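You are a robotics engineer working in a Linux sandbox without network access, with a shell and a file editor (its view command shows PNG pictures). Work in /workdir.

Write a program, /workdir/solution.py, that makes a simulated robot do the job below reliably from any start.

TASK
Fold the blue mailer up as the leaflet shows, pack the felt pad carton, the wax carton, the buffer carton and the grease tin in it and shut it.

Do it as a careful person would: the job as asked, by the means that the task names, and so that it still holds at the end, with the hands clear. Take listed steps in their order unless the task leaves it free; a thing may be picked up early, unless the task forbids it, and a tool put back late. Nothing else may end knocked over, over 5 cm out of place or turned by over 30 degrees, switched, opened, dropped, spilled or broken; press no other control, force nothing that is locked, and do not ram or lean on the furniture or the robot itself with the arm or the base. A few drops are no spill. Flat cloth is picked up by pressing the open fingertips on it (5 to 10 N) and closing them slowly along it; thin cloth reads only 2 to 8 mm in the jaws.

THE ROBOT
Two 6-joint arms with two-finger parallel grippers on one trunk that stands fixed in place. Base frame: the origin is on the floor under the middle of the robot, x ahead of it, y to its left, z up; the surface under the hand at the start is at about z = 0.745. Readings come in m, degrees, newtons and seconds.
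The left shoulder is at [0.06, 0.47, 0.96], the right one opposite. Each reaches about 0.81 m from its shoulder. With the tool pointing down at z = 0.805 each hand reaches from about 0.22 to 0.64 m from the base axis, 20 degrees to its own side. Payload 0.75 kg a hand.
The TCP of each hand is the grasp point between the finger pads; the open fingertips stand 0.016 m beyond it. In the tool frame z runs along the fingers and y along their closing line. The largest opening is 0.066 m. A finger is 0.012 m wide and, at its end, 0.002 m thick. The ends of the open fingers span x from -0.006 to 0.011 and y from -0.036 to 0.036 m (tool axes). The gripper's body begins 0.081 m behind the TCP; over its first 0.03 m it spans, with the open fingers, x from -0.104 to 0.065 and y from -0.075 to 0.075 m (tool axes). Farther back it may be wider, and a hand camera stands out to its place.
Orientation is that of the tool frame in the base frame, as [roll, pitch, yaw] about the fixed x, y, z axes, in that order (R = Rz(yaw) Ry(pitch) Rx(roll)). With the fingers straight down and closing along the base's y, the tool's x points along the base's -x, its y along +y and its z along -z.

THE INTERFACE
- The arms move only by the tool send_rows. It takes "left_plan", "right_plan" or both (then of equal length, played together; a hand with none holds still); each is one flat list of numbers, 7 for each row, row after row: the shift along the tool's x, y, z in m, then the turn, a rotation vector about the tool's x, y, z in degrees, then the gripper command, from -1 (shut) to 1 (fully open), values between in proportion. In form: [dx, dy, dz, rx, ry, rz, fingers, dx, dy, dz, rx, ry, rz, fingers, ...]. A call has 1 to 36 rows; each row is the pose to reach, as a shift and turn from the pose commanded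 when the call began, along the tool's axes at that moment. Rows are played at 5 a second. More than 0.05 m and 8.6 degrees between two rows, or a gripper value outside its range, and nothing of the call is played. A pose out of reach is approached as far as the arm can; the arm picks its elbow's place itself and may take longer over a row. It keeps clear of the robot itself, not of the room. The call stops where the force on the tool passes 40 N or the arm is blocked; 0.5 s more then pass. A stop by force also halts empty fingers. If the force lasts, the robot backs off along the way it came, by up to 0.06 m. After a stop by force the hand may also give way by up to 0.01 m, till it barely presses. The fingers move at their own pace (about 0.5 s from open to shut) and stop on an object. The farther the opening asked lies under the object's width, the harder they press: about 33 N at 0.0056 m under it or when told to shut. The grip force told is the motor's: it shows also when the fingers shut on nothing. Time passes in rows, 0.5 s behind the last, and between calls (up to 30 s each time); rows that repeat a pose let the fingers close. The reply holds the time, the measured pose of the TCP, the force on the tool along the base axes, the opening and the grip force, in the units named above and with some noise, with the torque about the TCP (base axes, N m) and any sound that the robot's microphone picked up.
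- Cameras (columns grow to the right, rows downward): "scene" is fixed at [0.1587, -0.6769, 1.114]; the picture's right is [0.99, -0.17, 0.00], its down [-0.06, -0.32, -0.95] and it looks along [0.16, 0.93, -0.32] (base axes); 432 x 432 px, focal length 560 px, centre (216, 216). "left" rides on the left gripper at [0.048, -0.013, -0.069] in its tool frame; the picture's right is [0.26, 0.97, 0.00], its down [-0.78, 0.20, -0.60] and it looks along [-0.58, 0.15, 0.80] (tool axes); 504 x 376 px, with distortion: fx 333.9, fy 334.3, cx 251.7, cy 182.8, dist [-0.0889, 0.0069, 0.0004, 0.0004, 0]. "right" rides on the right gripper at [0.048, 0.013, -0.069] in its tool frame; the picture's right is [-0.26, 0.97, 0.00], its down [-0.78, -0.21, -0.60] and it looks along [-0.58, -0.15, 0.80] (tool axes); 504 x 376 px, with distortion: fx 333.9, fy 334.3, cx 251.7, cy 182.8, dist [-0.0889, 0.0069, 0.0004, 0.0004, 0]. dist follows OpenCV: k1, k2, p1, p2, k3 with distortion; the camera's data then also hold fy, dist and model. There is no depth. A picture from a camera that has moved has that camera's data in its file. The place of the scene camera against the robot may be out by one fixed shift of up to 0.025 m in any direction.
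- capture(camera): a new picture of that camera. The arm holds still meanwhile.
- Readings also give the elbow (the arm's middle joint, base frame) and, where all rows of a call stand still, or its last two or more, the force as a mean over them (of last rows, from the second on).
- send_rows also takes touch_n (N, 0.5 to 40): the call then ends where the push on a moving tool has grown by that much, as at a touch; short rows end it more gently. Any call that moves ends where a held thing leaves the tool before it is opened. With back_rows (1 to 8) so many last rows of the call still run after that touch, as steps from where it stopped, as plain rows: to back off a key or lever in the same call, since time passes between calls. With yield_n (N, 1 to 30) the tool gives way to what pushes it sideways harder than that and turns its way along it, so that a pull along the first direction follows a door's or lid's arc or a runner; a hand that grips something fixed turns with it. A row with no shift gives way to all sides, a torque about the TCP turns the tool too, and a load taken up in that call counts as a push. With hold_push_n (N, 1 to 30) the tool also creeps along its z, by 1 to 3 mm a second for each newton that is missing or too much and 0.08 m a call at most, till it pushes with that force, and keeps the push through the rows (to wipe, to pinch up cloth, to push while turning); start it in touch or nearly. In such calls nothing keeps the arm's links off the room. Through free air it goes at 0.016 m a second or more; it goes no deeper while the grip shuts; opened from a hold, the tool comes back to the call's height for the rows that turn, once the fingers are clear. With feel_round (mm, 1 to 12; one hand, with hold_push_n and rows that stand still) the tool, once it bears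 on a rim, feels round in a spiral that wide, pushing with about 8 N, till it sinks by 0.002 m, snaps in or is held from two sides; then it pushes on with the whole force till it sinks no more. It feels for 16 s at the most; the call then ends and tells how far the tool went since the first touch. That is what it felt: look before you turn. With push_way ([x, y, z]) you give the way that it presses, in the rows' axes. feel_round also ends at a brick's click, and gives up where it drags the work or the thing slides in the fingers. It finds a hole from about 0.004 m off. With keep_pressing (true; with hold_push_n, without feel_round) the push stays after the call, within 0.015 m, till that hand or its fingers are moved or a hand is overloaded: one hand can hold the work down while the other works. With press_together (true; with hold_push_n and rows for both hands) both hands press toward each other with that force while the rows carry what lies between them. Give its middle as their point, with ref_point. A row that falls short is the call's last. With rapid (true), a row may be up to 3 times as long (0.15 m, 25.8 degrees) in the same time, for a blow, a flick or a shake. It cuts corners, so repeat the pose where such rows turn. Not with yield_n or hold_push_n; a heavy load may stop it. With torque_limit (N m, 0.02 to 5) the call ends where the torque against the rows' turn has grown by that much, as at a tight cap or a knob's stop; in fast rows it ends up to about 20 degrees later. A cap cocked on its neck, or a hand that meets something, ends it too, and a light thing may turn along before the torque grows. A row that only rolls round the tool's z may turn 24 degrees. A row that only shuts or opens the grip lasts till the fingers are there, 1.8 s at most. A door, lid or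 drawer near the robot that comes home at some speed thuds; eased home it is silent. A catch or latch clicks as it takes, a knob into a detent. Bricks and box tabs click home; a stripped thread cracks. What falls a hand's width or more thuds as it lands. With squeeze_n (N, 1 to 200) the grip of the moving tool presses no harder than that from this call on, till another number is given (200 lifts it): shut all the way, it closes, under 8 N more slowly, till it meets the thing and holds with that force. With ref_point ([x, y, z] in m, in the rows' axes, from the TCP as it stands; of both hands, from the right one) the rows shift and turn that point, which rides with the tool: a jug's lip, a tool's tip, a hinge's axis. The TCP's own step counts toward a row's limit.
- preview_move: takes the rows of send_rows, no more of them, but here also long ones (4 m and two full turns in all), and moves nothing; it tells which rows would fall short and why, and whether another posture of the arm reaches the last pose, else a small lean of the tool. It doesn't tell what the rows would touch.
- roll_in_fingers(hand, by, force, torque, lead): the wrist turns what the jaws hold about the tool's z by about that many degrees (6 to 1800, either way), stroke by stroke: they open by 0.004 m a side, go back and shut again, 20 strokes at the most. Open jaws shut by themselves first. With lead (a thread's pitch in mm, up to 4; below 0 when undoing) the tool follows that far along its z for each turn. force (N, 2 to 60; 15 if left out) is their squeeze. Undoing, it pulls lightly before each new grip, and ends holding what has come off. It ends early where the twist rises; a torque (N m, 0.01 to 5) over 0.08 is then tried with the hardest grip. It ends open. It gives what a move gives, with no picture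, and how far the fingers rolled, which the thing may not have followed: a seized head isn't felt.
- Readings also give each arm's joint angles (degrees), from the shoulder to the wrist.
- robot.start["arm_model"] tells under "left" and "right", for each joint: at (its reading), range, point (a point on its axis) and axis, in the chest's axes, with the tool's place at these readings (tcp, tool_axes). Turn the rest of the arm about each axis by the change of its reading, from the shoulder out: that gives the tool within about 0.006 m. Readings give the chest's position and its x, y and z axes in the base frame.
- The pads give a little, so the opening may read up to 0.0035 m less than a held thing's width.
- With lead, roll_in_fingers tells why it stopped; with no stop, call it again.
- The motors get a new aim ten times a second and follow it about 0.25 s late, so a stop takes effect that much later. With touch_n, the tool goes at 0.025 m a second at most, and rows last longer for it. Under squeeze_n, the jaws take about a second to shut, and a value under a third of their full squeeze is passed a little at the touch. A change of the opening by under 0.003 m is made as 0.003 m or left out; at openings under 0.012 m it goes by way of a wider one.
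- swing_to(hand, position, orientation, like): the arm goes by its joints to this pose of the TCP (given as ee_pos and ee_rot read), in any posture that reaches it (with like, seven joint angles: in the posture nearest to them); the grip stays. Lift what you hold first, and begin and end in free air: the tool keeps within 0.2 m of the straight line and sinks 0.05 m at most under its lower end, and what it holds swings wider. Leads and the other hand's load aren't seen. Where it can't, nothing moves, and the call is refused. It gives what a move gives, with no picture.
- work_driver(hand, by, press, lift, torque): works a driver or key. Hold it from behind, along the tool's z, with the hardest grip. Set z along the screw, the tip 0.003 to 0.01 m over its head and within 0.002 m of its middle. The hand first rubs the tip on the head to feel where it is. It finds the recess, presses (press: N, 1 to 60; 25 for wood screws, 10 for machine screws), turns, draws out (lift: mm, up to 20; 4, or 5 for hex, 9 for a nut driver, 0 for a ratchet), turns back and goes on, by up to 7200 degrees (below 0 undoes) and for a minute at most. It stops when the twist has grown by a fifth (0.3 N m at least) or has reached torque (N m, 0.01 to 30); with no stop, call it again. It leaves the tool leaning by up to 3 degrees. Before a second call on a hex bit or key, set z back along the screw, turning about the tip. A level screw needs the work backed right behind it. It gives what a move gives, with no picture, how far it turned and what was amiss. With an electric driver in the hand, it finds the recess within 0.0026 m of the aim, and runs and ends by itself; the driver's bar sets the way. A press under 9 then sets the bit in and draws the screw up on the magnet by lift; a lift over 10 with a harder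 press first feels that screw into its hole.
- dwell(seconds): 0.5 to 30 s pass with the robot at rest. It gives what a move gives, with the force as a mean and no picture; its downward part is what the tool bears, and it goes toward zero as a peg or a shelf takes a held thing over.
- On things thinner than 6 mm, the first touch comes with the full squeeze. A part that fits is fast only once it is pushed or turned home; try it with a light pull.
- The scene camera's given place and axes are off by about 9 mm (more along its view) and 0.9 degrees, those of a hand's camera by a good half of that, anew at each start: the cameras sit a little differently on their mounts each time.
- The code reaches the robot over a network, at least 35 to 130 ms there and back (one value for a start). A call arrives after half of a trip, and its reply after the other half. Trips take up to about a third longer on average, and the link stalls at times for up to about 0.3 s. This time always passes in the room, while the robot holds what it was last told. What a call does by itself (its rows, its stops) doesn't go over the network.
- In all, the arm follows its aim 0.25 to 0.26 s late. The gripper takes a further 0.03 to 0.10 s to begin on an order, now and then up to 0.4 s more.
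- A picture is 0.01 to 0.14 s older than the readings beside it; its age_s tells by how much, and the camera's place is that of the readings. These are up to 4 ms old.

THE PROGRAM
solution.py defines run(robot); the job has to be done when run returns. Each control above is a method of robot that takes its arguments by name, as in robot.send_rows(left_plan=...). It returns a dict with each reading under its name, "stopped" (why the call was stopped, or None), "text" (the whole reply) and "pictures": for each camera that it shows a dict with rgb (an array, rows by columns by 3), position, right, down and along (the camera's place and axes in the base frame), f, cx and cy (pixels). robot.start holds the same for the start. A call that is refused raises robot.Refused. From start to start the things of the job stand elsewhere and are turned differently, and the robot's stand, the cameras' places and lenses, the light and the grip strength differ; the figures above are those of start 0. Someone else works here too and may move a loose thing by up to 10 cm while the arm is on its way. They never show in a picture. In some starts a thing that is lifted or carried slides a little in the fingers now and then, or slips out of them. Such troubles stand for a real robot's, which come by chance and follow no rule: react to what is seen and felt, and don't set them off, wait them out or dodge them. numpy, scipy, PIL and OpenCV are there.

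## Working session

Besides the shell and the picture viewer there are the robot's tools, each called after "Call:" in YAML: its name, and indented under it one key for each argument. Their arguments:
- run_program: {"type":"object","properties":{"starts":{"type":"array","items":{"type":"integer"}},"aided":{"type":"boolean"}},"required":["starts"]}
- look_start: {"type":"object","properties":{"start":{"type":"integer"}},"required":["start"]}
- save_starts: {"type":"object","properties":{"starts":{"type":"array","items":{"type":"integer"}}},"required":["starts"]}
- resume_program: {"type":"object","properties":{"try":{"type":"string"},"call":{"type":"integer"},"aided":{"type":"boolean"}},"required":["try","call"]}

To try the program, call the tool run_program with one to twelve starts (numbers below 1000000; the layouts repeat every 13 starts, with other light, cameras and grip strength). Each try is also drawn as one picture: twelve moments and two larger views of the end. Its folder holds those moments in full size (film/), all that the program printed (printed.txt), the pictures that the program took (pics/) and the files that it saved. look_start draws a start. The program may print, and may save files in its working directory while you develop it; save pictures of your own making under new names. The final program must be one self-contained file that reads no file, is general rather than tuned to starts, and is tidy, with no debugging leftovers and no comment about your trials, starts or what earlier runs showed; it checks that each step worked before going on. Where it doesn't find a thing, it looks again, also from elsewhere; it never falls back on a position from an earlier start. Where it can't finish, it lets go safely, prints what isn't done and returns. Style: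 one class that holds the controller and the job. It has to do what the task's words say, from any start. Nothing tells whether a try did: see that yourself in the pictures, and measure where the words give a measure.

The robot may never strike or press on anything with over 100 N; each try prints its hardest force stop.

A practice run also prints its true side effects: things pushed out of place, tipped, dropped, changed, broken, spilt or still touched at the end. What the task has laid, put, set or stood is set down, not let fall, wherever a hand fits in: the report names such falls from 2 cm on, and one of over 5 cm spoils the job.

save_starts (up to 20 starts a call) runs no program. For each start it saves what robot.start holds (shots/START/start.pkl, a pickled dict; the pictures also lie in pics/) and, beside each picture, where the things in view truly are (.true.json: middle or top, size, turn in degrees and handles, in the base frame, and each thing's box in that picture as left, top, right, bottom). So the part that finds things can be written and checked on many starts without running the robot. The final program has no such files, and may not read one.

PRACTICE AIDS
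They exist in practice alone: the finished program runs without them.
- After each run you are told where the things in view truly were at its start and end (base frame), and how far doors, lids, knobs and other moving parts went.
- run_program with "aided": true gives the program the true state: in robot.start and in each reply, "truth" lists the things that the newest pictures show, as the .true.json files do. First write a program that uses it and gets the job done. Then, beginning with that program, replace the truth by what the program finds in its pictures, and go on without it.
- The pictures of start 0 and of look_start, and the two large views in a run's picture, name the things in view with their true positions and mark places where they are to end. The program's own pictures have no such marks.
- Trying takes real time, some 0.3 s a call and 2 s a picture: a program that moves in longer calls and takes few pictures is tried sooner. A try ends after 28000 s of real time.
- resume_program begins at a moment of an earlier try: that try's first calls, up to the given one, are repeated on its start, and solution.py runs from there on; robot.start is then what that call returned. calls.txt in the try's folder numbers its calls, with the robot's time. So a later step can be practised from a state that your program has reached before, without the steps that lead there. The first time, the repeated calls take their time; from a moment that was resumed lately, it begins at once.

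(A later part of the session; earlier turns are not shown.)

View /tmp/chk.png

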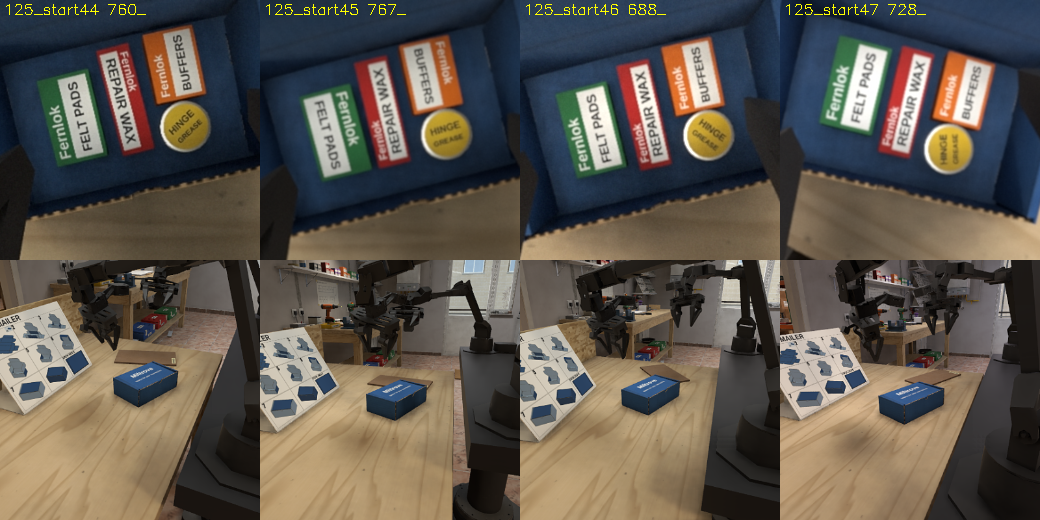

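Call:
run_program:
  starts: [54,64,53,55,56,52]

```text
start 54: the program ran to its end; ended at 1578 s after 870 calls; force stops 0; side effects: none; picture: runs/126_start54/film.png
truly, at the start (base frame, m): blue mailer middle [0.316, 0.228, 0.746], turned -72.0 degrees; felt pad carton middle [0.39, -0.311, 0.763], turned -180.0 degrees; blue mailer inside top [0.32, 0.23, 0.748], turned -72.0 degrees; wax carton middle [0.39, -0.243, 0.763], turned -180.0 degrees; buffer carton middle [0.39, -0.177, 0.763], turned -180.0 degrees; grease tin middle [0.348, -0.107, 0.763], turned -180.0 degrees; spares board middle [0.39, -0.213, 0.749], turned -180.0 degrees; blue mailer right front ear middle [0.268, 0.078, 0.746], turned to -0.0 degrees (shut 90.0, open 0.0); blue mailer right outer wall middle [0.359, 0.099, 0.746], turned to 0.0 degrees (shut 90.0, open 0.0); blue mailer right wall top middle [0.37, 0.065, 0.746], turned to 0.0 degrees (shut 90.0, open 0.0); blue mailer front wall middle [0.227, 0.199, 0.746], turned to 0.0 degrees (shut 90.0, open 0.0); blue mailer right inner wall middle [0.381, 0.032, 0.746], turned to 0.0 degrees (shut 90.0, open 0.0); blue mailer right back ear middle [0.444, 0.137, 0.746], turned to 0.0 degrees (shut 90.0, open 0.0); blue mailer back wall middle [0.405, 0.258, 0.746], turned to -0.0 degrees (shut 90.0, open 0.0); blue mailer left front ear middle [0.188, 0.32, 0.746], turned to -0.0 degrees (shut 90.0, open 0.0); blue mailer left outer wall middle [0.273, 0.357, 0.746], turned to 0.0 degrees (shut 90.0, open 0.0)
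truly, at the end (base frame, m): blue mailer left wall top middle [0.434, 0.186, 0.812], turned to 81.6 degrees (shut 90.0, open 0.0); blue mailer left lid wing middle [0.431, 0.176, 0.785], turned to 93.3 degrees (shut 90.0, open 0.0); blue mailer left outer wall middle [0.435, 0.189, 0.779], turned to 89.6 degrees (shut 90.0, open 0.0); blue mailer left inner wall middle [0.433, 0.182, 0.78], turned to 97.7 degrees (shut 90.0, open 0.0); blue mailer right wall top middle [0.367, -0.003, 0.812], turned to 80.9 degrees (shut 90.0, open 0.0); blue mailer lid middle [0.401, 0.091, 0.809], turned to 91.1 degrees (shut 90.0, open 0.0); blue mailer front wall middle [0.342, 0.112, 0.779], turned to 89.3 degrees (shut 90.0, open 0.0); blue mailer right lid wing middle [0.371, 0.006, 0.785], turned to 93.2 degrees (shut 90.0, open 0.0); blue mailer tuck flap middle [0.345, 0.111, 0.778], turned to 88.5 degrees (shut 90.0, open 0.0); blue mailer right outer wall middle [0.366, -0.006, 0.779], turned to 89.6 degrees (shut 90.0, open 0.0); blue mailer right inner wall middle [0.368, 0.0, 0.781], turned to 98.4 degrees (shut 90.0, open 0.0); blue mailer back wall middle [0.458, 0.071, 0.779], turned to 91.1 degrees (shut 90.0, open 0.0); spares board middle [0.403, -0.209, 0.749], turned 179.0 degrees; mailer leaflet middle [0.804, 0.239, 0.878], turned -81.0 degrees
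truly, parts that move: blue mailer right front ear turns from 90 (shut) to 0 (open) degrees: -0 at the start, -9.5 to 172 on the way, 89.6 at the end; blue mailer right outer wall turns from 90 (shut) to 0 (open) degrees: 0 at the start, 0 to 90.5 on the way, 89.6 at the end; blue mailer right wall top turns from 90 (shut) to 0 (open) degrees: 0 at the start, -1 to 104.9 on the way, 80.9 at the end; blue mailer front wall turns from 90 (shut) to 0 (open) degrees: 0 at the start, 0 to 147.9 on the way, 89.3 at the end; blue mailer right inner wall turns from 90 (shut) to 0 (open) degrees: 0 at the start, -0.5 to 113 on the way, 98.4 at the end; blue mailer right back ear turns from 90 (shut) to 0 (open) degrees: 0 at the start, -9.2 to 147.9 on the way, 89.7 at the end; blue mailer back wall turns from 90 (shut) to 0 (open) degrees: -0 at the start, -0 to 146.9 on the way, 91.1 at the end; blue mailer left front ear turns from 90 (shut) to 0 (open) degrees: -0 at the start, -30.9 to 163.9 on the way, 89.5 at the end
The mailer is folded, packed and shut.

start 64: the program ran to its end; ended at 1291 s after 766 calls; force stops 0; side effects: spares kit was pushed out of place; picture: runs/126_start64/film.png
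truly, at the start (base frame, m): blue mailer middle [0.431, 0.313, 0.746], turned -71.0 degrees; felt pad carton middle [0.464, -0.048, 0.763], turned 46.0 degrees; blue mailer inside top [0.435, 0.315, 0.748], turned -71.0 degrees; wax carton middle [0.513, -0.095, 0.763], turned 46.0 degrees; buffer carton middle [0.56, -0.141, 0.763], turned 46.0 degrees; grease tin middle [0.64, -0.159, 0.763], turned 46.0 degrees; blue mailer right front ear middle [0.385, 0.163, 0.746], turned to -0.0 degrees (shut 90.0, open 0.0); blue mailer front wall middle [0.342, 0.283, 0.746], turned to 0.0 degrees (shut 90.0, open 0.0); blue mailer right outer wall middle [0.475, 0.185, 0.746], turned to 0.0 degrees (shut 90.0, open 0.0); blue mailer right wall top middle [0.487, 0.151, 0.746], turned to 0.0 degrees (shut 90.0, open 0.0); blue mailer right inner wall middle [0.499, 0.117, 0.746], turned to 0.0 degrees (shut 90.0, open 0.0); blue mailer right back ear middle [0.56, 0.223, 0.746], turned to 0.0 degrees (shut 90.0, open 0.0); blue mailer left front ear middle [0.302, 0.404, 0.746], turned to -0.0 degrees (shut 90.0, open 0.0); blue mailer back wall middle [0.52, 0.344, 0.746], turned to -0.0 degrees (shut 90.0, open 0.0); blue mailer left outer wall middle [0.387, 0.442, 0.746], turned to 0.0 degrees (shut 90.0, open 0.0); blue mailer left wall top middle [0.375, 0.476, 0.746], turned to 0.0 degrees (shut 90.0, open 0.0)
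truly, at the end (base frame, m): blue mailer middle [0.359, 0.137, 0.746], turned -68.0 degrees; felt pad carton middle [0.448, -0.18, 0.763], turned 35.0 degrees; blue mailer inside top [0.363, 0.139, 0.748], turned -68.0 degrees; wax carton middle [0.487, -0.235, 0.763], turned 35.0 degrees; buffer carton middle [0.525, -0.289, 0.763], turned 35.0 degrees; grease tin middle [0.6, -0.321, 0.763], turned 35.0 degrees; blue mailer left front ear middle [0.289, 0.221, 0.777], turned to 82.5 degrees (shut 90.0, open 0.0); blue mailer front wall middle [0.303, 0.114, 0.779], turned to 91.1 degrees (shut 90.0, open 0.0); blue mailer left lid wing middle [0.387, 0.274, 0.871], turned to 1.0 degrees (shut 90.0, open 0.0); blue mailer left back ear middle [0.355, 0.255, 0.78], turned to 66.9 degrees (shut 90.0, open 0.0); blue mailer lid middle [0.43, 0.166, 0.871], turned to -0.5 degrees (shut 90.0, open 0.0); blue mailer left outer wall middle [0.308, 0.263, 0.747], turned to 0.5 degrees (shut 90.0, open 0.0); blue mailer tuck flap middle [0.441, 0.17, 0.959], turned to 0.0 degrees (shut 90.0, open 0.0); blue mailer left wall top middle [0.295, 0.297, 0.747], turned to 0.5 degrees (shut 90.0, open 0.0); blue mailer back wall middle [0.42, 0.162, 0.779], turned to 83.2 degrees (shut 90.0, open 0.0); blue mailer right wall top middle [0.397, 0.044, 0.813], turned to 70.9 degrees (shut 90.0, open 0.0)
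truly, parts that move: blue mailer right front ear turns from 90 (shut) to 0 (open) degrees: -0 at the start, -9.7 to 172 on the way, 89.6 at the end; blue mailer front wall turns from 90 (shut) to 0 (open) degrees: 0 at the start, 0 to 148.5 on the way, 91.1 at the end; blue mailer right outer wall turns from 90 (shut) to 0 (open) degrees: 0 at the start, 0 to 91.3 on the way, 89.9 at the end; blue mailer right wall top turns from 90 (shut) to 0 (open) degrees: 0 at the start, -0.6 to 107.8 on the way, 70.9 at the end; blue mailer right inner wall turns from 90 (shut) to 0 (open) degrees: 0 at the start, -0.1 to 121.8 on the way, 108.2 at the end; blue mailer right back ear turns from 90 (shut) to 0 (open) degrees: 0 at the start, -9.7 to 144 on the way, 89.6 at the end; blue mailer left front ear turns from 90 (shut) to 0 (open) degrees: -0 at the start, -33.6 to 160.3 on the way, 82.5 at the end; blue mailer back wall turns from 90 (shut) to 0 (open) degrees: -0 at the start, -0 to 147.8 on the way, 83.2 at the end
right side creased: the right hand did not get hold
right side locked: the right hand did not get hold
Not done (no success in 5 tries): right side locked, left side raised, left side creased, left side locked, felt pad carton packed, wax carton packed, buffer carton packed, grease tin packed, flap folded, right wing folded, left wing folded, lid shut, board back in its place, lid still shut.

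start 53: the program ran to its end; ended at 1516 s after 861 calls; force stops 0; side effects: none; picture: runs/126_start53/film.png
truly, at the start (base frame, m): blue mailer middle [0.404, 0.181, 0.746], turned -75.0 degrees; felt pad carton middle [0.688, -0.327, 0.763], turned -116.0 degrees; blue mailer inside top [0.408, 0.182, 0.748], turned -75.0 degrees; wax carton middle [0.627, -0.297, 0.763], turned -116.0 degrees; buffer carton middle [0.568, -0.268, 0.763], turned -116.0 degrees; grease tin middle [0.487, -0.275, 0.763], turned -116.0 degrees; blue mailer front wall middle [0.314, 0.156, 0.746], turned to 0.0 degrees (shut 90.0, open 0.0); blue mailer right front ear middle [0.348, 0.034, 0.746], turned to -0.0 degrees (shut 90.0, open 0.0); blue mailer right outer wall middle [0.44, 0.05, 0.746], turned to 0.0 degrees (shut 90.0, open 0.0); blue mailer right wall top middle [0.449, 0.015, 0.746], turned to 0.0 degrees (shut 90.0, open 0.0); blue mailer left front ear middle [0.281, 0.28, 0.746], turned to -0.0 degrees (shut 90.0, open 0.0); blue mailer right inner wall middle [0.459, -0.019, 0.746], turned to 0.0 degrees (shut 90.0, open 0.0); blue mailer back wall middle [0.495, 0.206, 0.746], turned to -0.0 degrees (shut 90.0, open 0.0); blue mailer right back ear middle [0.527, 0.082, 0.746], turned to 0.0 degrees (shut 90.0, open 0.0); blue mailer left outer wall middle [0.369, 0.312, 0.746], turned to 0.0 degrees (shut 90.0, open 0.0); blue mailer left wall top middle [0.359, 0.347, 0.746], turned to 0.0 degrees (shut 90.0, open 0.0)
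truly, at the end (base frame, m): blue mailer left wall top middle [0.445, 0.164, 0.812], turned to 82.8 degrees (shut 90.0, open 0.0); blue mailer left lid wing middle [0.442, 0.155, 0.785], turned to 94.2 degrees (shut 90.0, open 0.0); blue mailer left outer wall middle [0.446, 0.167, 0.779], turned to 89.6 degrees (shut 90.0, open 0.0); blue mailer left inner wall middle [0.443, 0.161, 0.78], turned to 96.5 degrees (shut 90.0, open 0.0); blue mailer right wall top middle [0.376, -0.024, 0.812], turned to 80.7 degrees (shut 90.0, open 0.0); blue mailer lid middle [0.41, 0.07, 0.809], turned to 91.0 degrees (shut 90.0, open 0.0); blue mailer right lid wing middle [0.379, -0.015, 0.785], turned to 93.0 degrees (shut 90.0, open 0.0); blue mailer front wall middle [0.352, 0.091, 0.779], turned to 89.2 degrees (shut 90.0, open 0.0); blue mailer tuck flap middle [0.355, 0.09, 0.778], turned to 88.6 degrees (shut 90.0, open 0.0); blue mailer right inner wall middle [0.377, -0.021, 0.781], turned to 99.5 degrees (shut 90.0, open 0.0); blue mailer right outer wall middle [0.374, -0.027, 0.779], turned to 89.7 degrees (shut 90.0, open 0.0); blue mailer back wall middle [0.467, 0.049, 0.779], turned to 91.2 degrees (shut 90.0, open 0.0); spares board middle [0.602, -0.281, 0.749], turned -117.0 degrees; mailer leaflet middle [0.853, 0.127, 0.878], turned -89.0 degrees
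truly, parts that move: blue mailer front wall turns from 90 (shut) to 0 (open) degrees: 0 at the start, 0 to 147.9 on the way, 89.2 at the end; blue mailer right front ear turns from 90 (shut) to 0 (open) degrees: -0 at the start, -9 to 172 on the way, 89.6 at the end; blue mailer right outer wall turns from 90 (shut) to 0 (open) degrees: 0 at the start, 0 to 90.4 on the way, 89.7 at the end; blue mailer right wall top turns from 90 (shut) to 0 (open) degrees: 0 at the start, 0 to 109.8 on the way, 80.7 at the end; blue mailer left front ear turns from 90 (shut) to 0 (open) degrees: -0 at the start, -33.1 to 159.8 on the way, 89.5 at the end; blue mailer right inner wall turns from 90 (shut) to 0 (open) degrees: 0 at the start, -0.8 to 120 on the way, 99.5 at the end; blue mailer back wall turns from 90 (shut) to 0 (open) degrees: -0 at the start, -0 to 146.3 on the way, 91.2 at the end; blue mailer right back ear turns from 90 (shut) to 0 (open) degrees: 0 at the start, -8.3 to 145.1 on the way, 89.6 at the end
The mailer is folded, packed and shut.

start 55: the program ran to its end; ended at 1574 s after 858 calls; force stops 0; side effects: none; picture: runs/126_start55/film.png
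truly, at the start (base frame, m): blue mailer middle [0.377, 0.241, 0.746], turned -101.0 degrees; felt pad carton middle [0.452, -0.258, 0.763], turned -140.0 degrees; blue mailer inside top [0.381, 0.24, 0.748], turned -101.0 degrees; wax carton middle [0.408, -0.206, 0.763], turned -140.0 degrees; buffer carton middle [0.366, -0.156, 0.763], turned -140.0 degrees; grease tin middle [0.288, -0.129, 0.763], turned -140.0 degrees; blue mailer right outer wall middle [0.35, 0.107, 0.746], turned to 0.0 degrees (shut 90.0, open 0.0); blue mailer right wall top middle [0.343, 0.072, 0.746], turned to 0.0 degrees (shut 90.0, open 0.0); blue mailer right front ear middle [0.261, 0.134, 0.746], turned to -0.0 degrees (shut 90.0, open 0.0); blue mailer right inner wall middle [0.336, 0.038, 0.746], turned to 0.0 degrees (shut 90.0, open 0.0); spares board middle [0.389, -0.183, 0.749], turned -140.0 degrees; blue mailer right back ear middle [0.442, 0.097, 0.746], turned to 0.0 degrees (shut 90.0, open 0.0); blue mailer front wall middle [0.285, 0.259, 0.746], turned to 0.0 degrees (shut 90.0, open 0.0); blue mailer back wall middle [0.469, 0.222, 0.746], turned to -0.0 degrees (shut 90.0, open 0.0); blue mailer right lid wing middle [0.537, 0.09, 0.746], turned to 0.0 degrees (shut 90.0, open 0.0); blue mailer lid middle [0.559, 0.204, 0.746], turned to -0.0 degrees (shut 90.0, open 0.0)
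truly, at the end (base frame, m): blue mailer left wall top middle [0.436, 0.235, 0.812], turned to 82.9 degrees (shut 90.0, open 0.0); blue mailer left lid wing middle [0.433, 0.225, 0.785], turned to 95.2 degrees (shut 90.0, open 0.0); blue mailer left outer wall middle [0.437, 0.238, 0.779], turned to 89.6 degrees (shut 90.0, open 0.0); blue mailer left inner wall middle [0.434, 0.232, 0.78], turned to 96.5 degrees (shut 90.0, open 0.0); blue mailer right wall top middle [0.376, 0.044, 0.812], turned to 80.5 degrees (shut 90.0, open 0.0); blue mailer lid middle [0.406, 0.139, 0.809], turned to 91.2 degrees (shut 90.0, open 0.0); blue mailer right lid wing middle [0.38, 0.053, 0.785], turned to 93.0 degrees (shut 90.0, open 0.0); blue mailer right outer wall middle [0.375, 0.041, 0.779], turned to 89.7 degrees (shut 90.0, open 0.0); blue mailer right inner wall middle [0.377, 0.047, 0.781], turned to 99.8 degrees (shut 90.0, open 0.0); blue mailer front wall middle [0.347, 0.158, 0.779], turned to 89.4 degrees (shut 90.0, open 0.0); blue mailer tuck flap middle [0.35, 0.157, 0.778], turned to 88.4 degrees (shut 90.0, open 0.0); blue mailer back wall middle [0.464, 0.122, 0.779], turned to 91.0 degrees (shut 90.0, open 0.0); spares board middle [0.396, -0.177, 0.749], turned -137.0 degrees; mailer leaflet middle [0.803, 0.247, 0.878], turned -88.0 degrees
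truly, parts that move: blue mailer right outer wall turns from 90 (shut) to 0 (open) degrees: 0 at the start, 0 to 90.4 on the way, 89.7 at the end; blue mailer right wall top turns from 90 (shut) to 0 (open) degrees: 0 at the start, 0 to 106.8 on the way, 80.5 at the end; blue mailer right front ear turns from 90 (shut) to 0 (open) degrees: -0 at the start, -9.8 to 172 on the way, 89.6 at the end; blue mailer right inner wall turns from 90 (shut) to 0 (open) degrees: 0 at the start, -0.9 to 121.3 on the way, 99.8 at the end; blue mailer right back ear turns from 90 (shut) to 0 (open) degrees: 0 at the start, -9.3 to 148.2 on the way, 89.6 at the end; blue mailer front wall turns from 90 (shut) to 0 (open) degrees: 0 at the start, 0 to 148.2 on the way, 89.4 at the end; blue mailer back wall turns from 90 (shut) to 0 (open) degrees: -0 at the start, -0 to 147.1 on the way, 91 at the end; blue mailer right lid wing turns from 90 (shut) to 0 (open) degrees: 0 at the start, -1.7 to 172 on the way, 93 at the end
The mailer is folded, packed and shut.

start 56: the program ran to its end; ended at 1497 s after 840 calls; force stops 0; side effects: none; picture: runs/126_start56/film.png
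truly, at the start (base frame, m): blue mailer middle [0.386, 0.152, 0.746], turned -84.0 degrees; felt pad carton middle [0.424, -0.345, 0.763], turned -169.0 degrees; blue mailer inside top [0.39, 0.152, 0.748], turned -84.0 degrees; wax carton middle [0.41, -0.278, 0.763], turned -169.0 degrees; buffer carton middle [0.398, -0.213, 0.763], turned -169.0 degrees; grease tin middle [0.343, -0.153, 0.763], turned -169.0 degrees; blue mailer front wall middle [0.292, 0.143, 0.746], turned to 0.0 degrees (shut 90.0, open 0.0); spares board middle [0.405, -0.249, 0.749], turned -169.0 degrees; blue mailer right front ear middle [0.306, 0.016, 0.746], turned to -0.0 degrees (shut 90.0, open 0.0); blue mailer right outer wall middle [0.399, 0.016, 0.746], turned to 0.0 degrees (shut 90.0, open 0.0); blue mailer right wall top middle [0.402, -0.019, 0.746], turned to 0.0 degrees (shut 90.0, open 0.0); blue mailer back wall middle [0.479, 0.161, 0.746], turned to -0.0 degrees (shut 90.0, open 0.0); blue mailer right back ear middle [0.49, 0.034, 0.746], turned to 0.0 degrees (shut 90.0, open 0.0); blue mailer right inner wall middle [0.406, -0.054, 0.746], turned to 0.0 degrees (shut 90.0, open 0.0); blue mailer left front ear middle [0.281, 0.27, 0.746], turned to -0.0 degrees (shut 90.0, open 0.0); blue mailer left outer wall middle [0.372, 0.287, 0.746], turned to 0.0 degrees (shut 90.0, open 0.0)
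truly, at the end (base frame, m): blue mailer left wall top middle [0.45, 0.155, 0.812], turned to 80.5 degrees (shut 90.0, open 0.0); blue mailer right wall top middle [0.375, -0.031, 0.812], turned to 81.7 degrees (shut 90.0, open 0.0); blue mailer left lid wing middle [0.446, 0.145, 0.785], turned to 94.1 degrees (shut 90.0, open 0.0); blue mailer left outer wall middle [0.451, 0.158, 0.779], turned to 89.7 degrees (shut 90.0, open 0.0); blue mailer left inner wall middle [0.448, 0.151, 0.781], turned to 98.8 degrees (shut 90.0, open 0.0); blue mailer right lid wing middle [0.378, -0.022, 0.785], turned to 93.1 degrees (shut 90.0, open 0.0); blue mailer right inner wall middle [0.376, -0.027, 0.78], turned to 97.6 degrees (shut 90.0, open 0.0); blue mailer right outer wall middle [0.373, -0.034, 0.779], turned to 89.6 degrees (shut 90.0, open 0.0); blue mailer lid middle [0.412, 0.062, 0.809], turned to 91.0 degrees (shut 90.0, open 0.0); blue mailer front wall middle [0.355, 0.085, 0.779], turned to 89.2 degrees (shut 90.0, open 0.0); blue mailer tuck flap middle [0.358, 0.084, 0.778], turned to 88.6 degrees (shut 90.0, open 0.0); blue mailer back wall middle [0.469, 0.039, 0.779], turned to 91.2 degrees (shut 90.0, open 0.0); spares board middle [0.404, -0.249, 0.749], turned -169.0 degrees; mailer leaflet middle [0.858, 0.184, 0.878], turned -89.0 degrees
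truly, parts that move: blue mailer front wall turns from 90 (shut) to 0 (open) degrees: 0 at the start, 0 to 148.3 on the way, 89.2 at the end; blue mailer right front ear turns from 90 (shut) to 0 (open) degrees: -0 at the start, -9.6 to 169 on the way, 89.5 at the end; blue mailer right outer wall turns from 90 (shut) to 0 (open) degrees: 0 at the start, 0 to 90.5 on the way, 89.6 at the end; blue mailer right wall top turns from 90 (shut) to 0 (open) degrees: 0 at the start, 0 to 109.8 on the way, 81.7 at the end; blue mailer back wall turns from 90 (shut) to 0 (open) degrees: -0 at the start, -0 to 147.2 on the way, 91.2 at the end; blue mailer right back ear turns from 90 (shut) to 0 (open) degrees: 0 at the start, -9.2 to 145.6 on the way, 89.6 at the end; blue mailer right inner wall turns from 90 (shut) to 0 (open) degrees: 0 at the start, -0.7 to 113.5 on the way, 97.6 at the end; blue mailer left front ear turns from 90 (shut) to 0 (open) degrees: -0 at the start, -34 to 164.7 on the way, 89.6 at the end
The mailer is folded, packed and shut.

start 52: the program ran to its end; ended at 1436 s after 842 calls; force stops 1, the hardest at 40 N; side effects: spares kit was pushed out of place; picture: runs/126_start52/film.png
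truly, at the start (base frame, m): blue mailer middle [0.284, 0.305, 0.746], turned -96.0 degrees; felt pad carton middle [0.331, -0.221, 0.763], turned 160.0 degrees; blue mailer inside top [0.288, 0.305, 0.748], turned -96.0 degrees; wax carton middle [0.354, -0.157, 0.763], turned 160.0 degrees; buffer carton middle [0.377, -0.095, 0.763], turned 160.0 degrees; grease tin middle [0.361, -0.015, 0.763], turned 160.0 degrees; spares board middle [0.364, -0.129, 0.749], turned 160.0 degrees; blue mailer back wall middle [0.377, 0.295, 0.746], turned to -0.0 degrees (shut 90.0, open 0.0); blue mailer lid middle [0.469, 0.285, 0.746], turned to -0.0 degrees (shut 90.0, open 0.0); blue mailer left back ear middle [0.39, 0.422, 0.746], turned to 0.0 degrees (shut 90.0, open 0.0); blue mailer left lid wing middle [0.482, 0.4, 0.746], turned to 0.0 degrees (shut 90.0, open 0.0); blue mailer right inner wall middle [0.261, 0.099, 0.746], turned to 0.0 degrees (shut 90.0, open 0.0); blue mailer left outer wall middle [0.299, 0.44, 0.746], turned to 0.0 degrees (shut 90.0, open 0.0); blue mailer right back ear middle [0.362, 0.168, 0.746], turned to 0.0 degrees (shut 90.0, open 0.0); blue mailer right lid wing middle [0.457, 0.169, 0.746], turned to 0.0 degrees (shut 90.0, open 0.0); blue mailer tuck flap middle [0.557, 0.275, 0.746], turned to -0.0 degrees (shut 90.0, open 0.0)
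truly, at the end (base frame, m): blue mailer middle [0.365, 0.133, 0.746], turned -65.0 degrees; felt pad carton middle [0.333, -0.351, 0.763], turned 157.0 degrees; blue mailer inside top [0.368, 0.135, 0.748], turned -65.0 degrees; wax carton middle [0.359, -0.288, 0.763], turned 157.0 degrees; buffer carton middle [0.384, -0.229, 0.763], turned 158.0 degrees; grease tin middle [0.373, -0.146, 0.763], turned 157.0 degrees; blue mailer left front ear middle [0.284, 0.21, 0.782], turned to 83.7 degrees (shut 90.0, open 0.0); blue mailer front wall middle [0.303, 0.105, 0.778], turned to 79.0 degrees (shut 90.0, open 0.0); blue mailer left back ear middle [0.361, 0.257, 0.784], turned to 59.5 degrees (shut 90.0, open 0.0); blue mailer left outer wall middle [0.307, 0.257, 0.747], turned to 0.4 degrees (shut 90.0, open 0.0); blue mailer left lid wing middle [0.408, 0.282, 0.866], turned to 1.0 degrees (shut 90.0, open 0.0); blue mailer lid middle [0.457, 0.176, 0.865], turned to -0.8 degrees (shut 90.0, open 0.0); blue mailer left wall top middle [0.292, 0.289, 0.747], turned to 0.3 degrees (shut 90.0, open 0.0); blue mailer back wall middle [0.43, 0.164, 0.777], turned to 71.5 degrees (shut 90.0, open 0.0); blue mailer right front ear middle [0.371, 0.024, 0.782], turned to 86.6 degrees (shut 90.0, open 0.0); blue mailer right inner wall middle [0.413, 0.029, 0.817], turned to 75.6 degrees (shut 90.0, open 0.0)
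truly, parts that move: blue mailer back wall turns from 90 (shut) to 0 (open) degrees: -0 at the start, -0 to 147.3 on the way, 71.5 at the end; blue mailer lid turns from 90 (shut) to 0 (open) degrees: -0 at the start, -4.2 to 4.5 on the way, -0.8 at the end; blue mailer left back ear turns from 90 (shut) to 0 (open) degrees: 0 at the start, -31.1 to 145 on the way, 59.5 at the end; blue mailer left lid wing turns from 90 (shut) to 0 (open) degrees: 0 at the start, 0 to 1.9 on the way, 1 at the end; blue mailer right inner wall turns from 90 (shut) to 0 (open) degrees: 0 at the start, -0.7 to 130.6 on the way, 75.6 at the end; blue mailer left outer wall turns from 90 (shut) to 0 (open) degrees: 0 at the start, 0 to 4.4 on the way, 0.4 at the end; blue mailer right back ear turns from 90 (shut) to 0 (open) degrees: 0 at the start, -9.3 to 145.5 on the way, 77.4 at the end; blue mailer right lid wing turns from 90 (shut) to 0 (open) degrees: 0 at the start, 0 to 47 on the way, 9.6 at the end
blank laid out: the left arm was stopped: out of reach
the left hand could not draw back: the left arm was stopped: out of reach
sliding: the left arm was stopped: stopped in row 5 (left hand): the force on the tool passed its limit at 40 N (the readings are from after the stop); the commanded pose is now the measured one
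Not done (no success in 5 tries): right side locked, left side raised, left side creased, left side locked, felt pad carton packed, wax carton packed, buffer carton packed, grease tin packed, flap folded, right wing folded, left wing folded, lid shut, board back in its place, lid still shut.
```

```bash
cd /workdir; cat dev/tp.py dev/rb.py; python3 dev/chk.py 126_start54 126_start53 126_start55 126_start56
```

```text
"""tp.py RUN T0 T1 [cams] [cols] [scale]: the program's pictures between two times."""
import sys,glob,cv2,json,numpy as np,os
a=sys.argv; d=glob.glob(f'/workdir/runs/{a[1]}')[0]; T=[(int(l.split()[0]),float(l.split()[1])) for l in open(d+'/calls.txt') if l.split()[-1]=='capture']
cams=a[4] if len(a)>4 else 'slr'; cols=int(a[5]) if len(a)>5 else 3; sc=float(a[6]) if len(a)>6 else .8; ims=[]
P=[p for p in sorted(glob.glob(d+'/pics/*.png'),key=lambda p:int(os.path.basename(p).split('_')[0])) if not os.path.basename(p).startswith('000')]; assert len(P)==len(T),(len(P),len(T))
for p,(n,t) in zip(P,T):
    c=os.path.basename(p)[:-4].split('_')[1]
    if float(a[2])<=t<=float(a[3]) and c[0] in cams:
        im=cv2.imread(p); J=json.load(open(p[:-3]+'json'))
        if c!='scene' and J['down'][2]>0: im=im[::-1,::-1]
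        if c=='scene': im=np.pad(cv2.resize(im,(376,376),interpolation=cv2.INTER_AREA),((0,0),(64,64),(0,0)))
        im=cv2.resize((255*(im/255.)**.75).astype(np.uint8),None,fx=sc,fy=sc,interpolation=cv2.INTER_AREA); cv2.putText(im,f'{n} {c[0]} {t}',(3,14),0,.5,(0,255,255),1); ims.append(im)
print(len(ims))
while len(ims)%cols: ims.append(np.zeros_like(ims[0]))
cv2.imwrite('/tmp/a.png',np.vstack([np.hstack(ims[r:r+cols]) for r in range(0,len(ims),cols)]))
"""Rebuilds views and the calibration of a clean run from its pictures."""
import sys,glob,os,json,cv2,pickle,numpy as np,copy
sys.path.insert(0,'/workdir/dev'); from ld import load
def pics(run):
    d=f'/workdir/runs/{run}'; T=[(int(l.split()[0]),float(l.split()[1])) for l in open(d+'/calls.txt') if l.split()[-1]=='capture']
    P=[p for p in sorted(glob.glob(d+'/pics/*.png'),key=lambda p:int(os.path.basename(p).split('_')[0])) if not os.path.basename(p).startswith('000')]
    return [(n,t,os.path.basename(p)[:-4].split('_')[1],p) for p,(n,t) in zip(P,T)]
def view(s,G,pic,wrist=1):
    n,t,c,p=pic; D=json.load(open(p[:-3]+'json')); D['rgb']=cv2.imread(p)[:,:,::-1]
    v=G['MailerPacker'].view(s,c,D); v['t']=t; v['n']=n
    if c!='scene':
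        u,_,w=np.linalg.svd(np.c_[D['right'],D['down'],D['along']]); R=u@w@s.eye[c][1].T; o=np.array(D['position'])*1000-R@s.eye[c][0]
        v['pose']=s.eye[c]; v['both']={k:s.solve(c,o,R,k) for k in (1,-1)}; v['joints']=v['both'][wrist]
    return v
def best_wrist(s,v,flat):
    if v['joints'] is not None:
        v['joints']=min(v['both'].values(),key=lambda q:s.discord(s.mailer_misfit([{**v,'joints':q}],flat),15))
    return v
def rebuild(run,ref):
    s,G=load(ref,1e9); s.balance={}; P=pics(run); C=''.join(p[2][0] for p in P); s.bearings=[]
    for k in s.angles: s.angles[k]=0.
    s.locked=set(); ref_cal=copy.deepcopy((s.offset,s.stand,s.mount)); allv=[]; places=[]
    for pat in ('sllllsrrrrs','slllllllsrrrrrrrs'):
        i=C.rindex(pat); V=[s.sample_mailer(view(s,G,p),True) for p in P[i:i+len(pat)]]
        s.find_blank([V[0],V[-1]]); place=s.place.copy(); s.fit(s.place_knobs(place),lambda:s.mailer_misfit([{**v,'place':place} for v in V[::len(V)//2]],True),(8,4,2,1))
        for v in V: v['place']=place; best_wrist(s,v,True)
        allv+=V; places.append(place)
    knobs=[k for p in places for k in s.place_knobs(p)]+[k for c in s.mount for k in s.camera_knobs(c)]
    s.fit(knobs,lambda:s.mailer_misfit(allv,True),(30,15,8,4,2,1.5,1,1,1,1))
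    print(*['%s%.0f'%(v['camera'][0]+('-' if v['joints'] is not None and v['joints'][4]<0 else ''),100*s.discord(s.mailer_misfit([v],True))) for v in allv],places)
    for h in ('left','right'): print(h,s.offset[h],s.stand[h],'| ref',ref_cal[0][h],ref_cal[1][h])
    return s,G,P
```

View /tmp/chk.png

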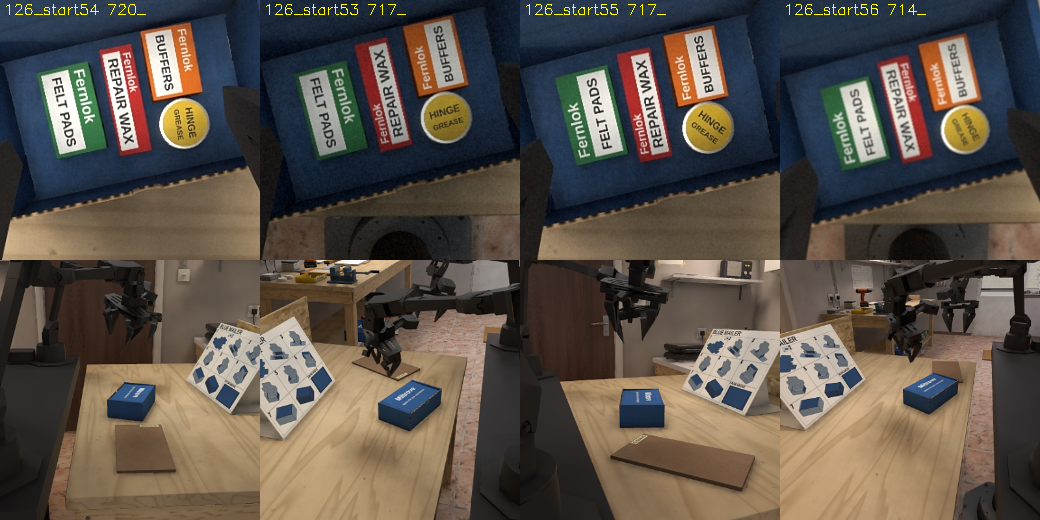

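View /workdir/runs/126_start64/film.png

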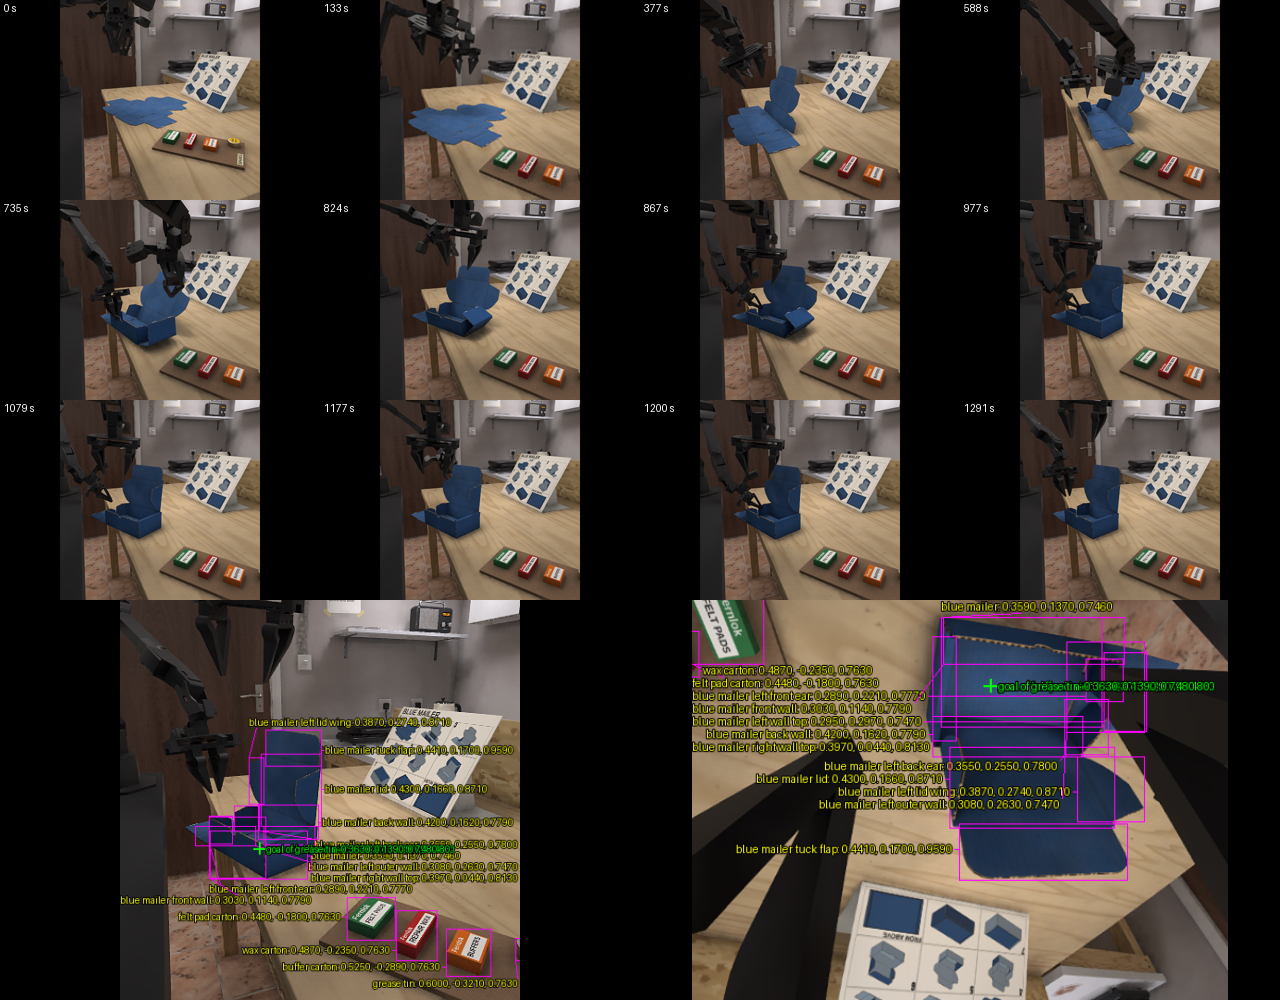

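View /workdir/runs/126_start52/film.png

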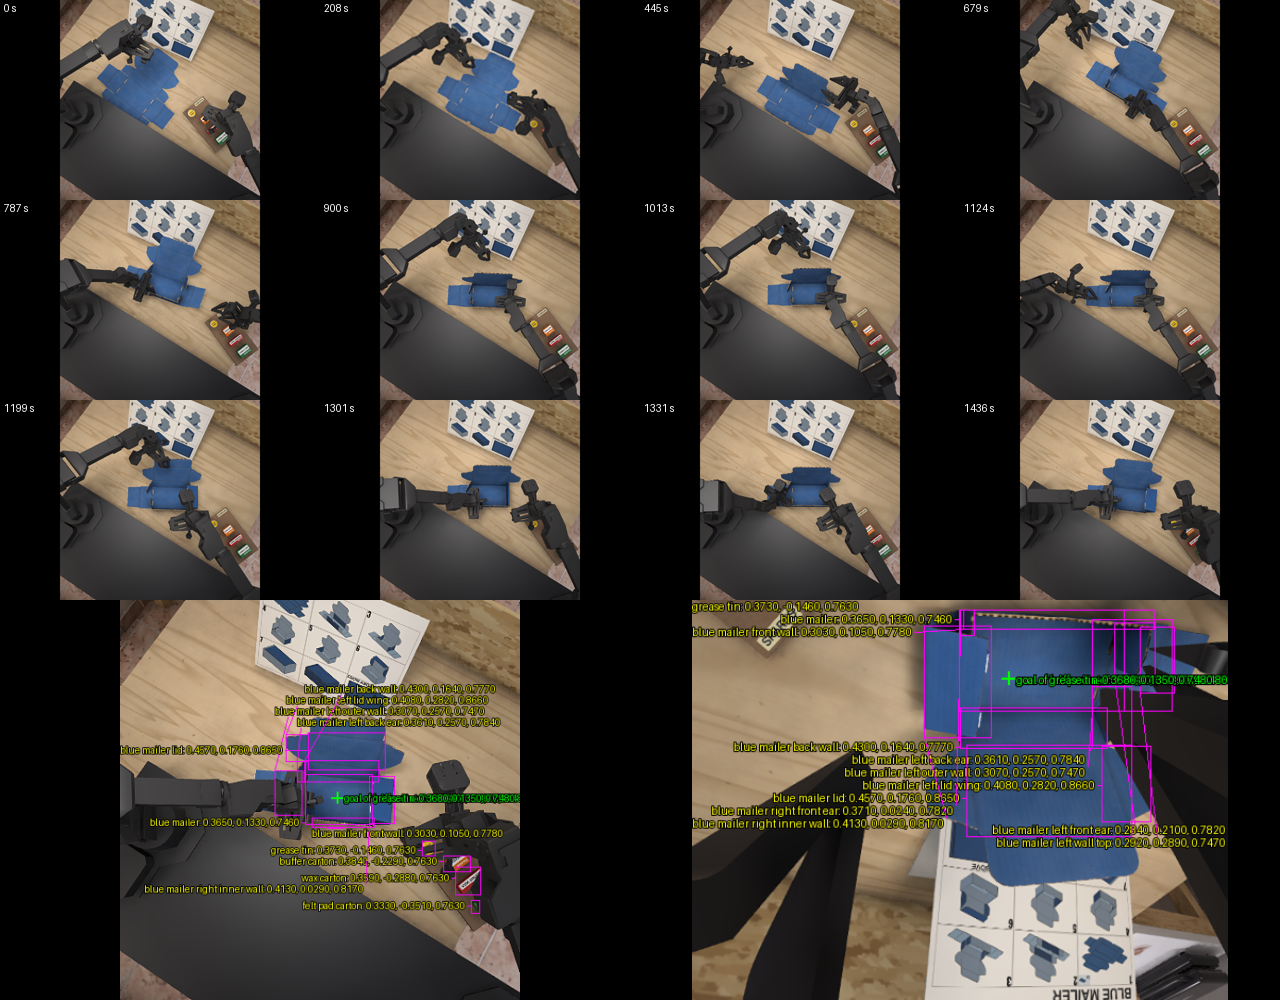

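```bash
cd /workdir && python3 dev/tp.py 126_start64 740 1000 slr 5 0.7; cp /tmp/a.png /tmp/b.png; awk '$2>=770 && $2<=990 {printf "%s:%s:%s ", $1,$2,substr($4,1,2)}' runs/126_start64/calls.txt
```

```text
38
420:773.1:se 421:777.9:se 422:777.9:ca 423:778.0:ca 424:780.1:se 425:781.8:se 426:784.4:se 427:785.8:se 428:785.8:ca 429:785.9:ca 430:789.2:se 431:791.2:se 432:792.2:se 433:795.1:se 434:798.5:se 435:804.6:se 436:805.5:sw 437:806.8:se 438:808.4:se 439:809.2:sw 440:810.0:sw 441:811.1:se 442:812.8:se 443:813.5:sw 444:817.2:se 445:821.4:se 446:823.6:se 447:823.6:ca 448:823.7:ca 449:823.8:ca 450:826.5:se 451:826.5:ca 452:826.6:ca 453:828.9:se 454:830.8:se 455:832.0:se 456:833.8:se 457:833.8:ca 458:833.9:ca 459:835.0:se 460:836.3:se 461:837.7:se 462:842.7:se 463:844.1:se 464:844.2:ca 465:844.2:ca 466:844.3:ca 467:848.4:se 468:852.7:se 469:853.7:se 470:853.7:ca 471:853.8:ca 472:855.8:se 473:857.4:se 474:859.5:se 475:861.0:se 476:861.0:ca 477:861.1:ca 478:862.1:se 479:864.1:se 480:865.2:se 481:866.6:se 482:866.7:ca 483:866.8:ca 484:870.1:se 485:872.0:se 486:873.0:se 487:876.0:se 488:879.3:se 489:880.9:se 490:881.6:se 491:883.0:se 492:884.4:se 493:886.7:se 494:887.9:sw 495:890.3:se 496:890.3:ca 497:890.4:ca 498:893.8:se 499:895.1:sw 500:896.9:se 501:899.5:se 502:901.1:se 503:902.3:se 504:903.8:se 505:905.2:se 506:906.7:se 507:907.9:se 508:909.5:se 509:910.8:se 510:912.0:se 511:913.1:se 512:914.7:se 513:916.2:se 514:917.8:se 515:919.1:se 516:920.3:se 517:921.5:se 518:923.0:se 519:925.1:se 520:926.6:se 521:928.0:se 522:929.1:se 523:930.3:se 524:931.9:se 525:933.4:se 526:935.0:se 527:936.3:se 528:937.5:se 529:938.6:se 530:939.4:se 531:940.8:se 532:942.1:se 533:943.1:se 534:945.7:se 535:945.7:ca 536:945.8:ca 537:948.5:se 538:949.9:se 539:951.3:se 540:957.2:se 541:959.0:se 542:959.1:ca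 543:959.2:ca 544:959.2:ca 545:964.1:se 546:967.7:se 547:970.2:se 548:970.3:ca 549:970.3:ca 550:972.5:se 551:974.1:se 552:975.4:se 553:976.8:se 554:976.9:ca 555:977.1:ca 556:980.6:se 557:982.6:se 558:983.5:se 559:986.5:se 560:990.0:se 
```

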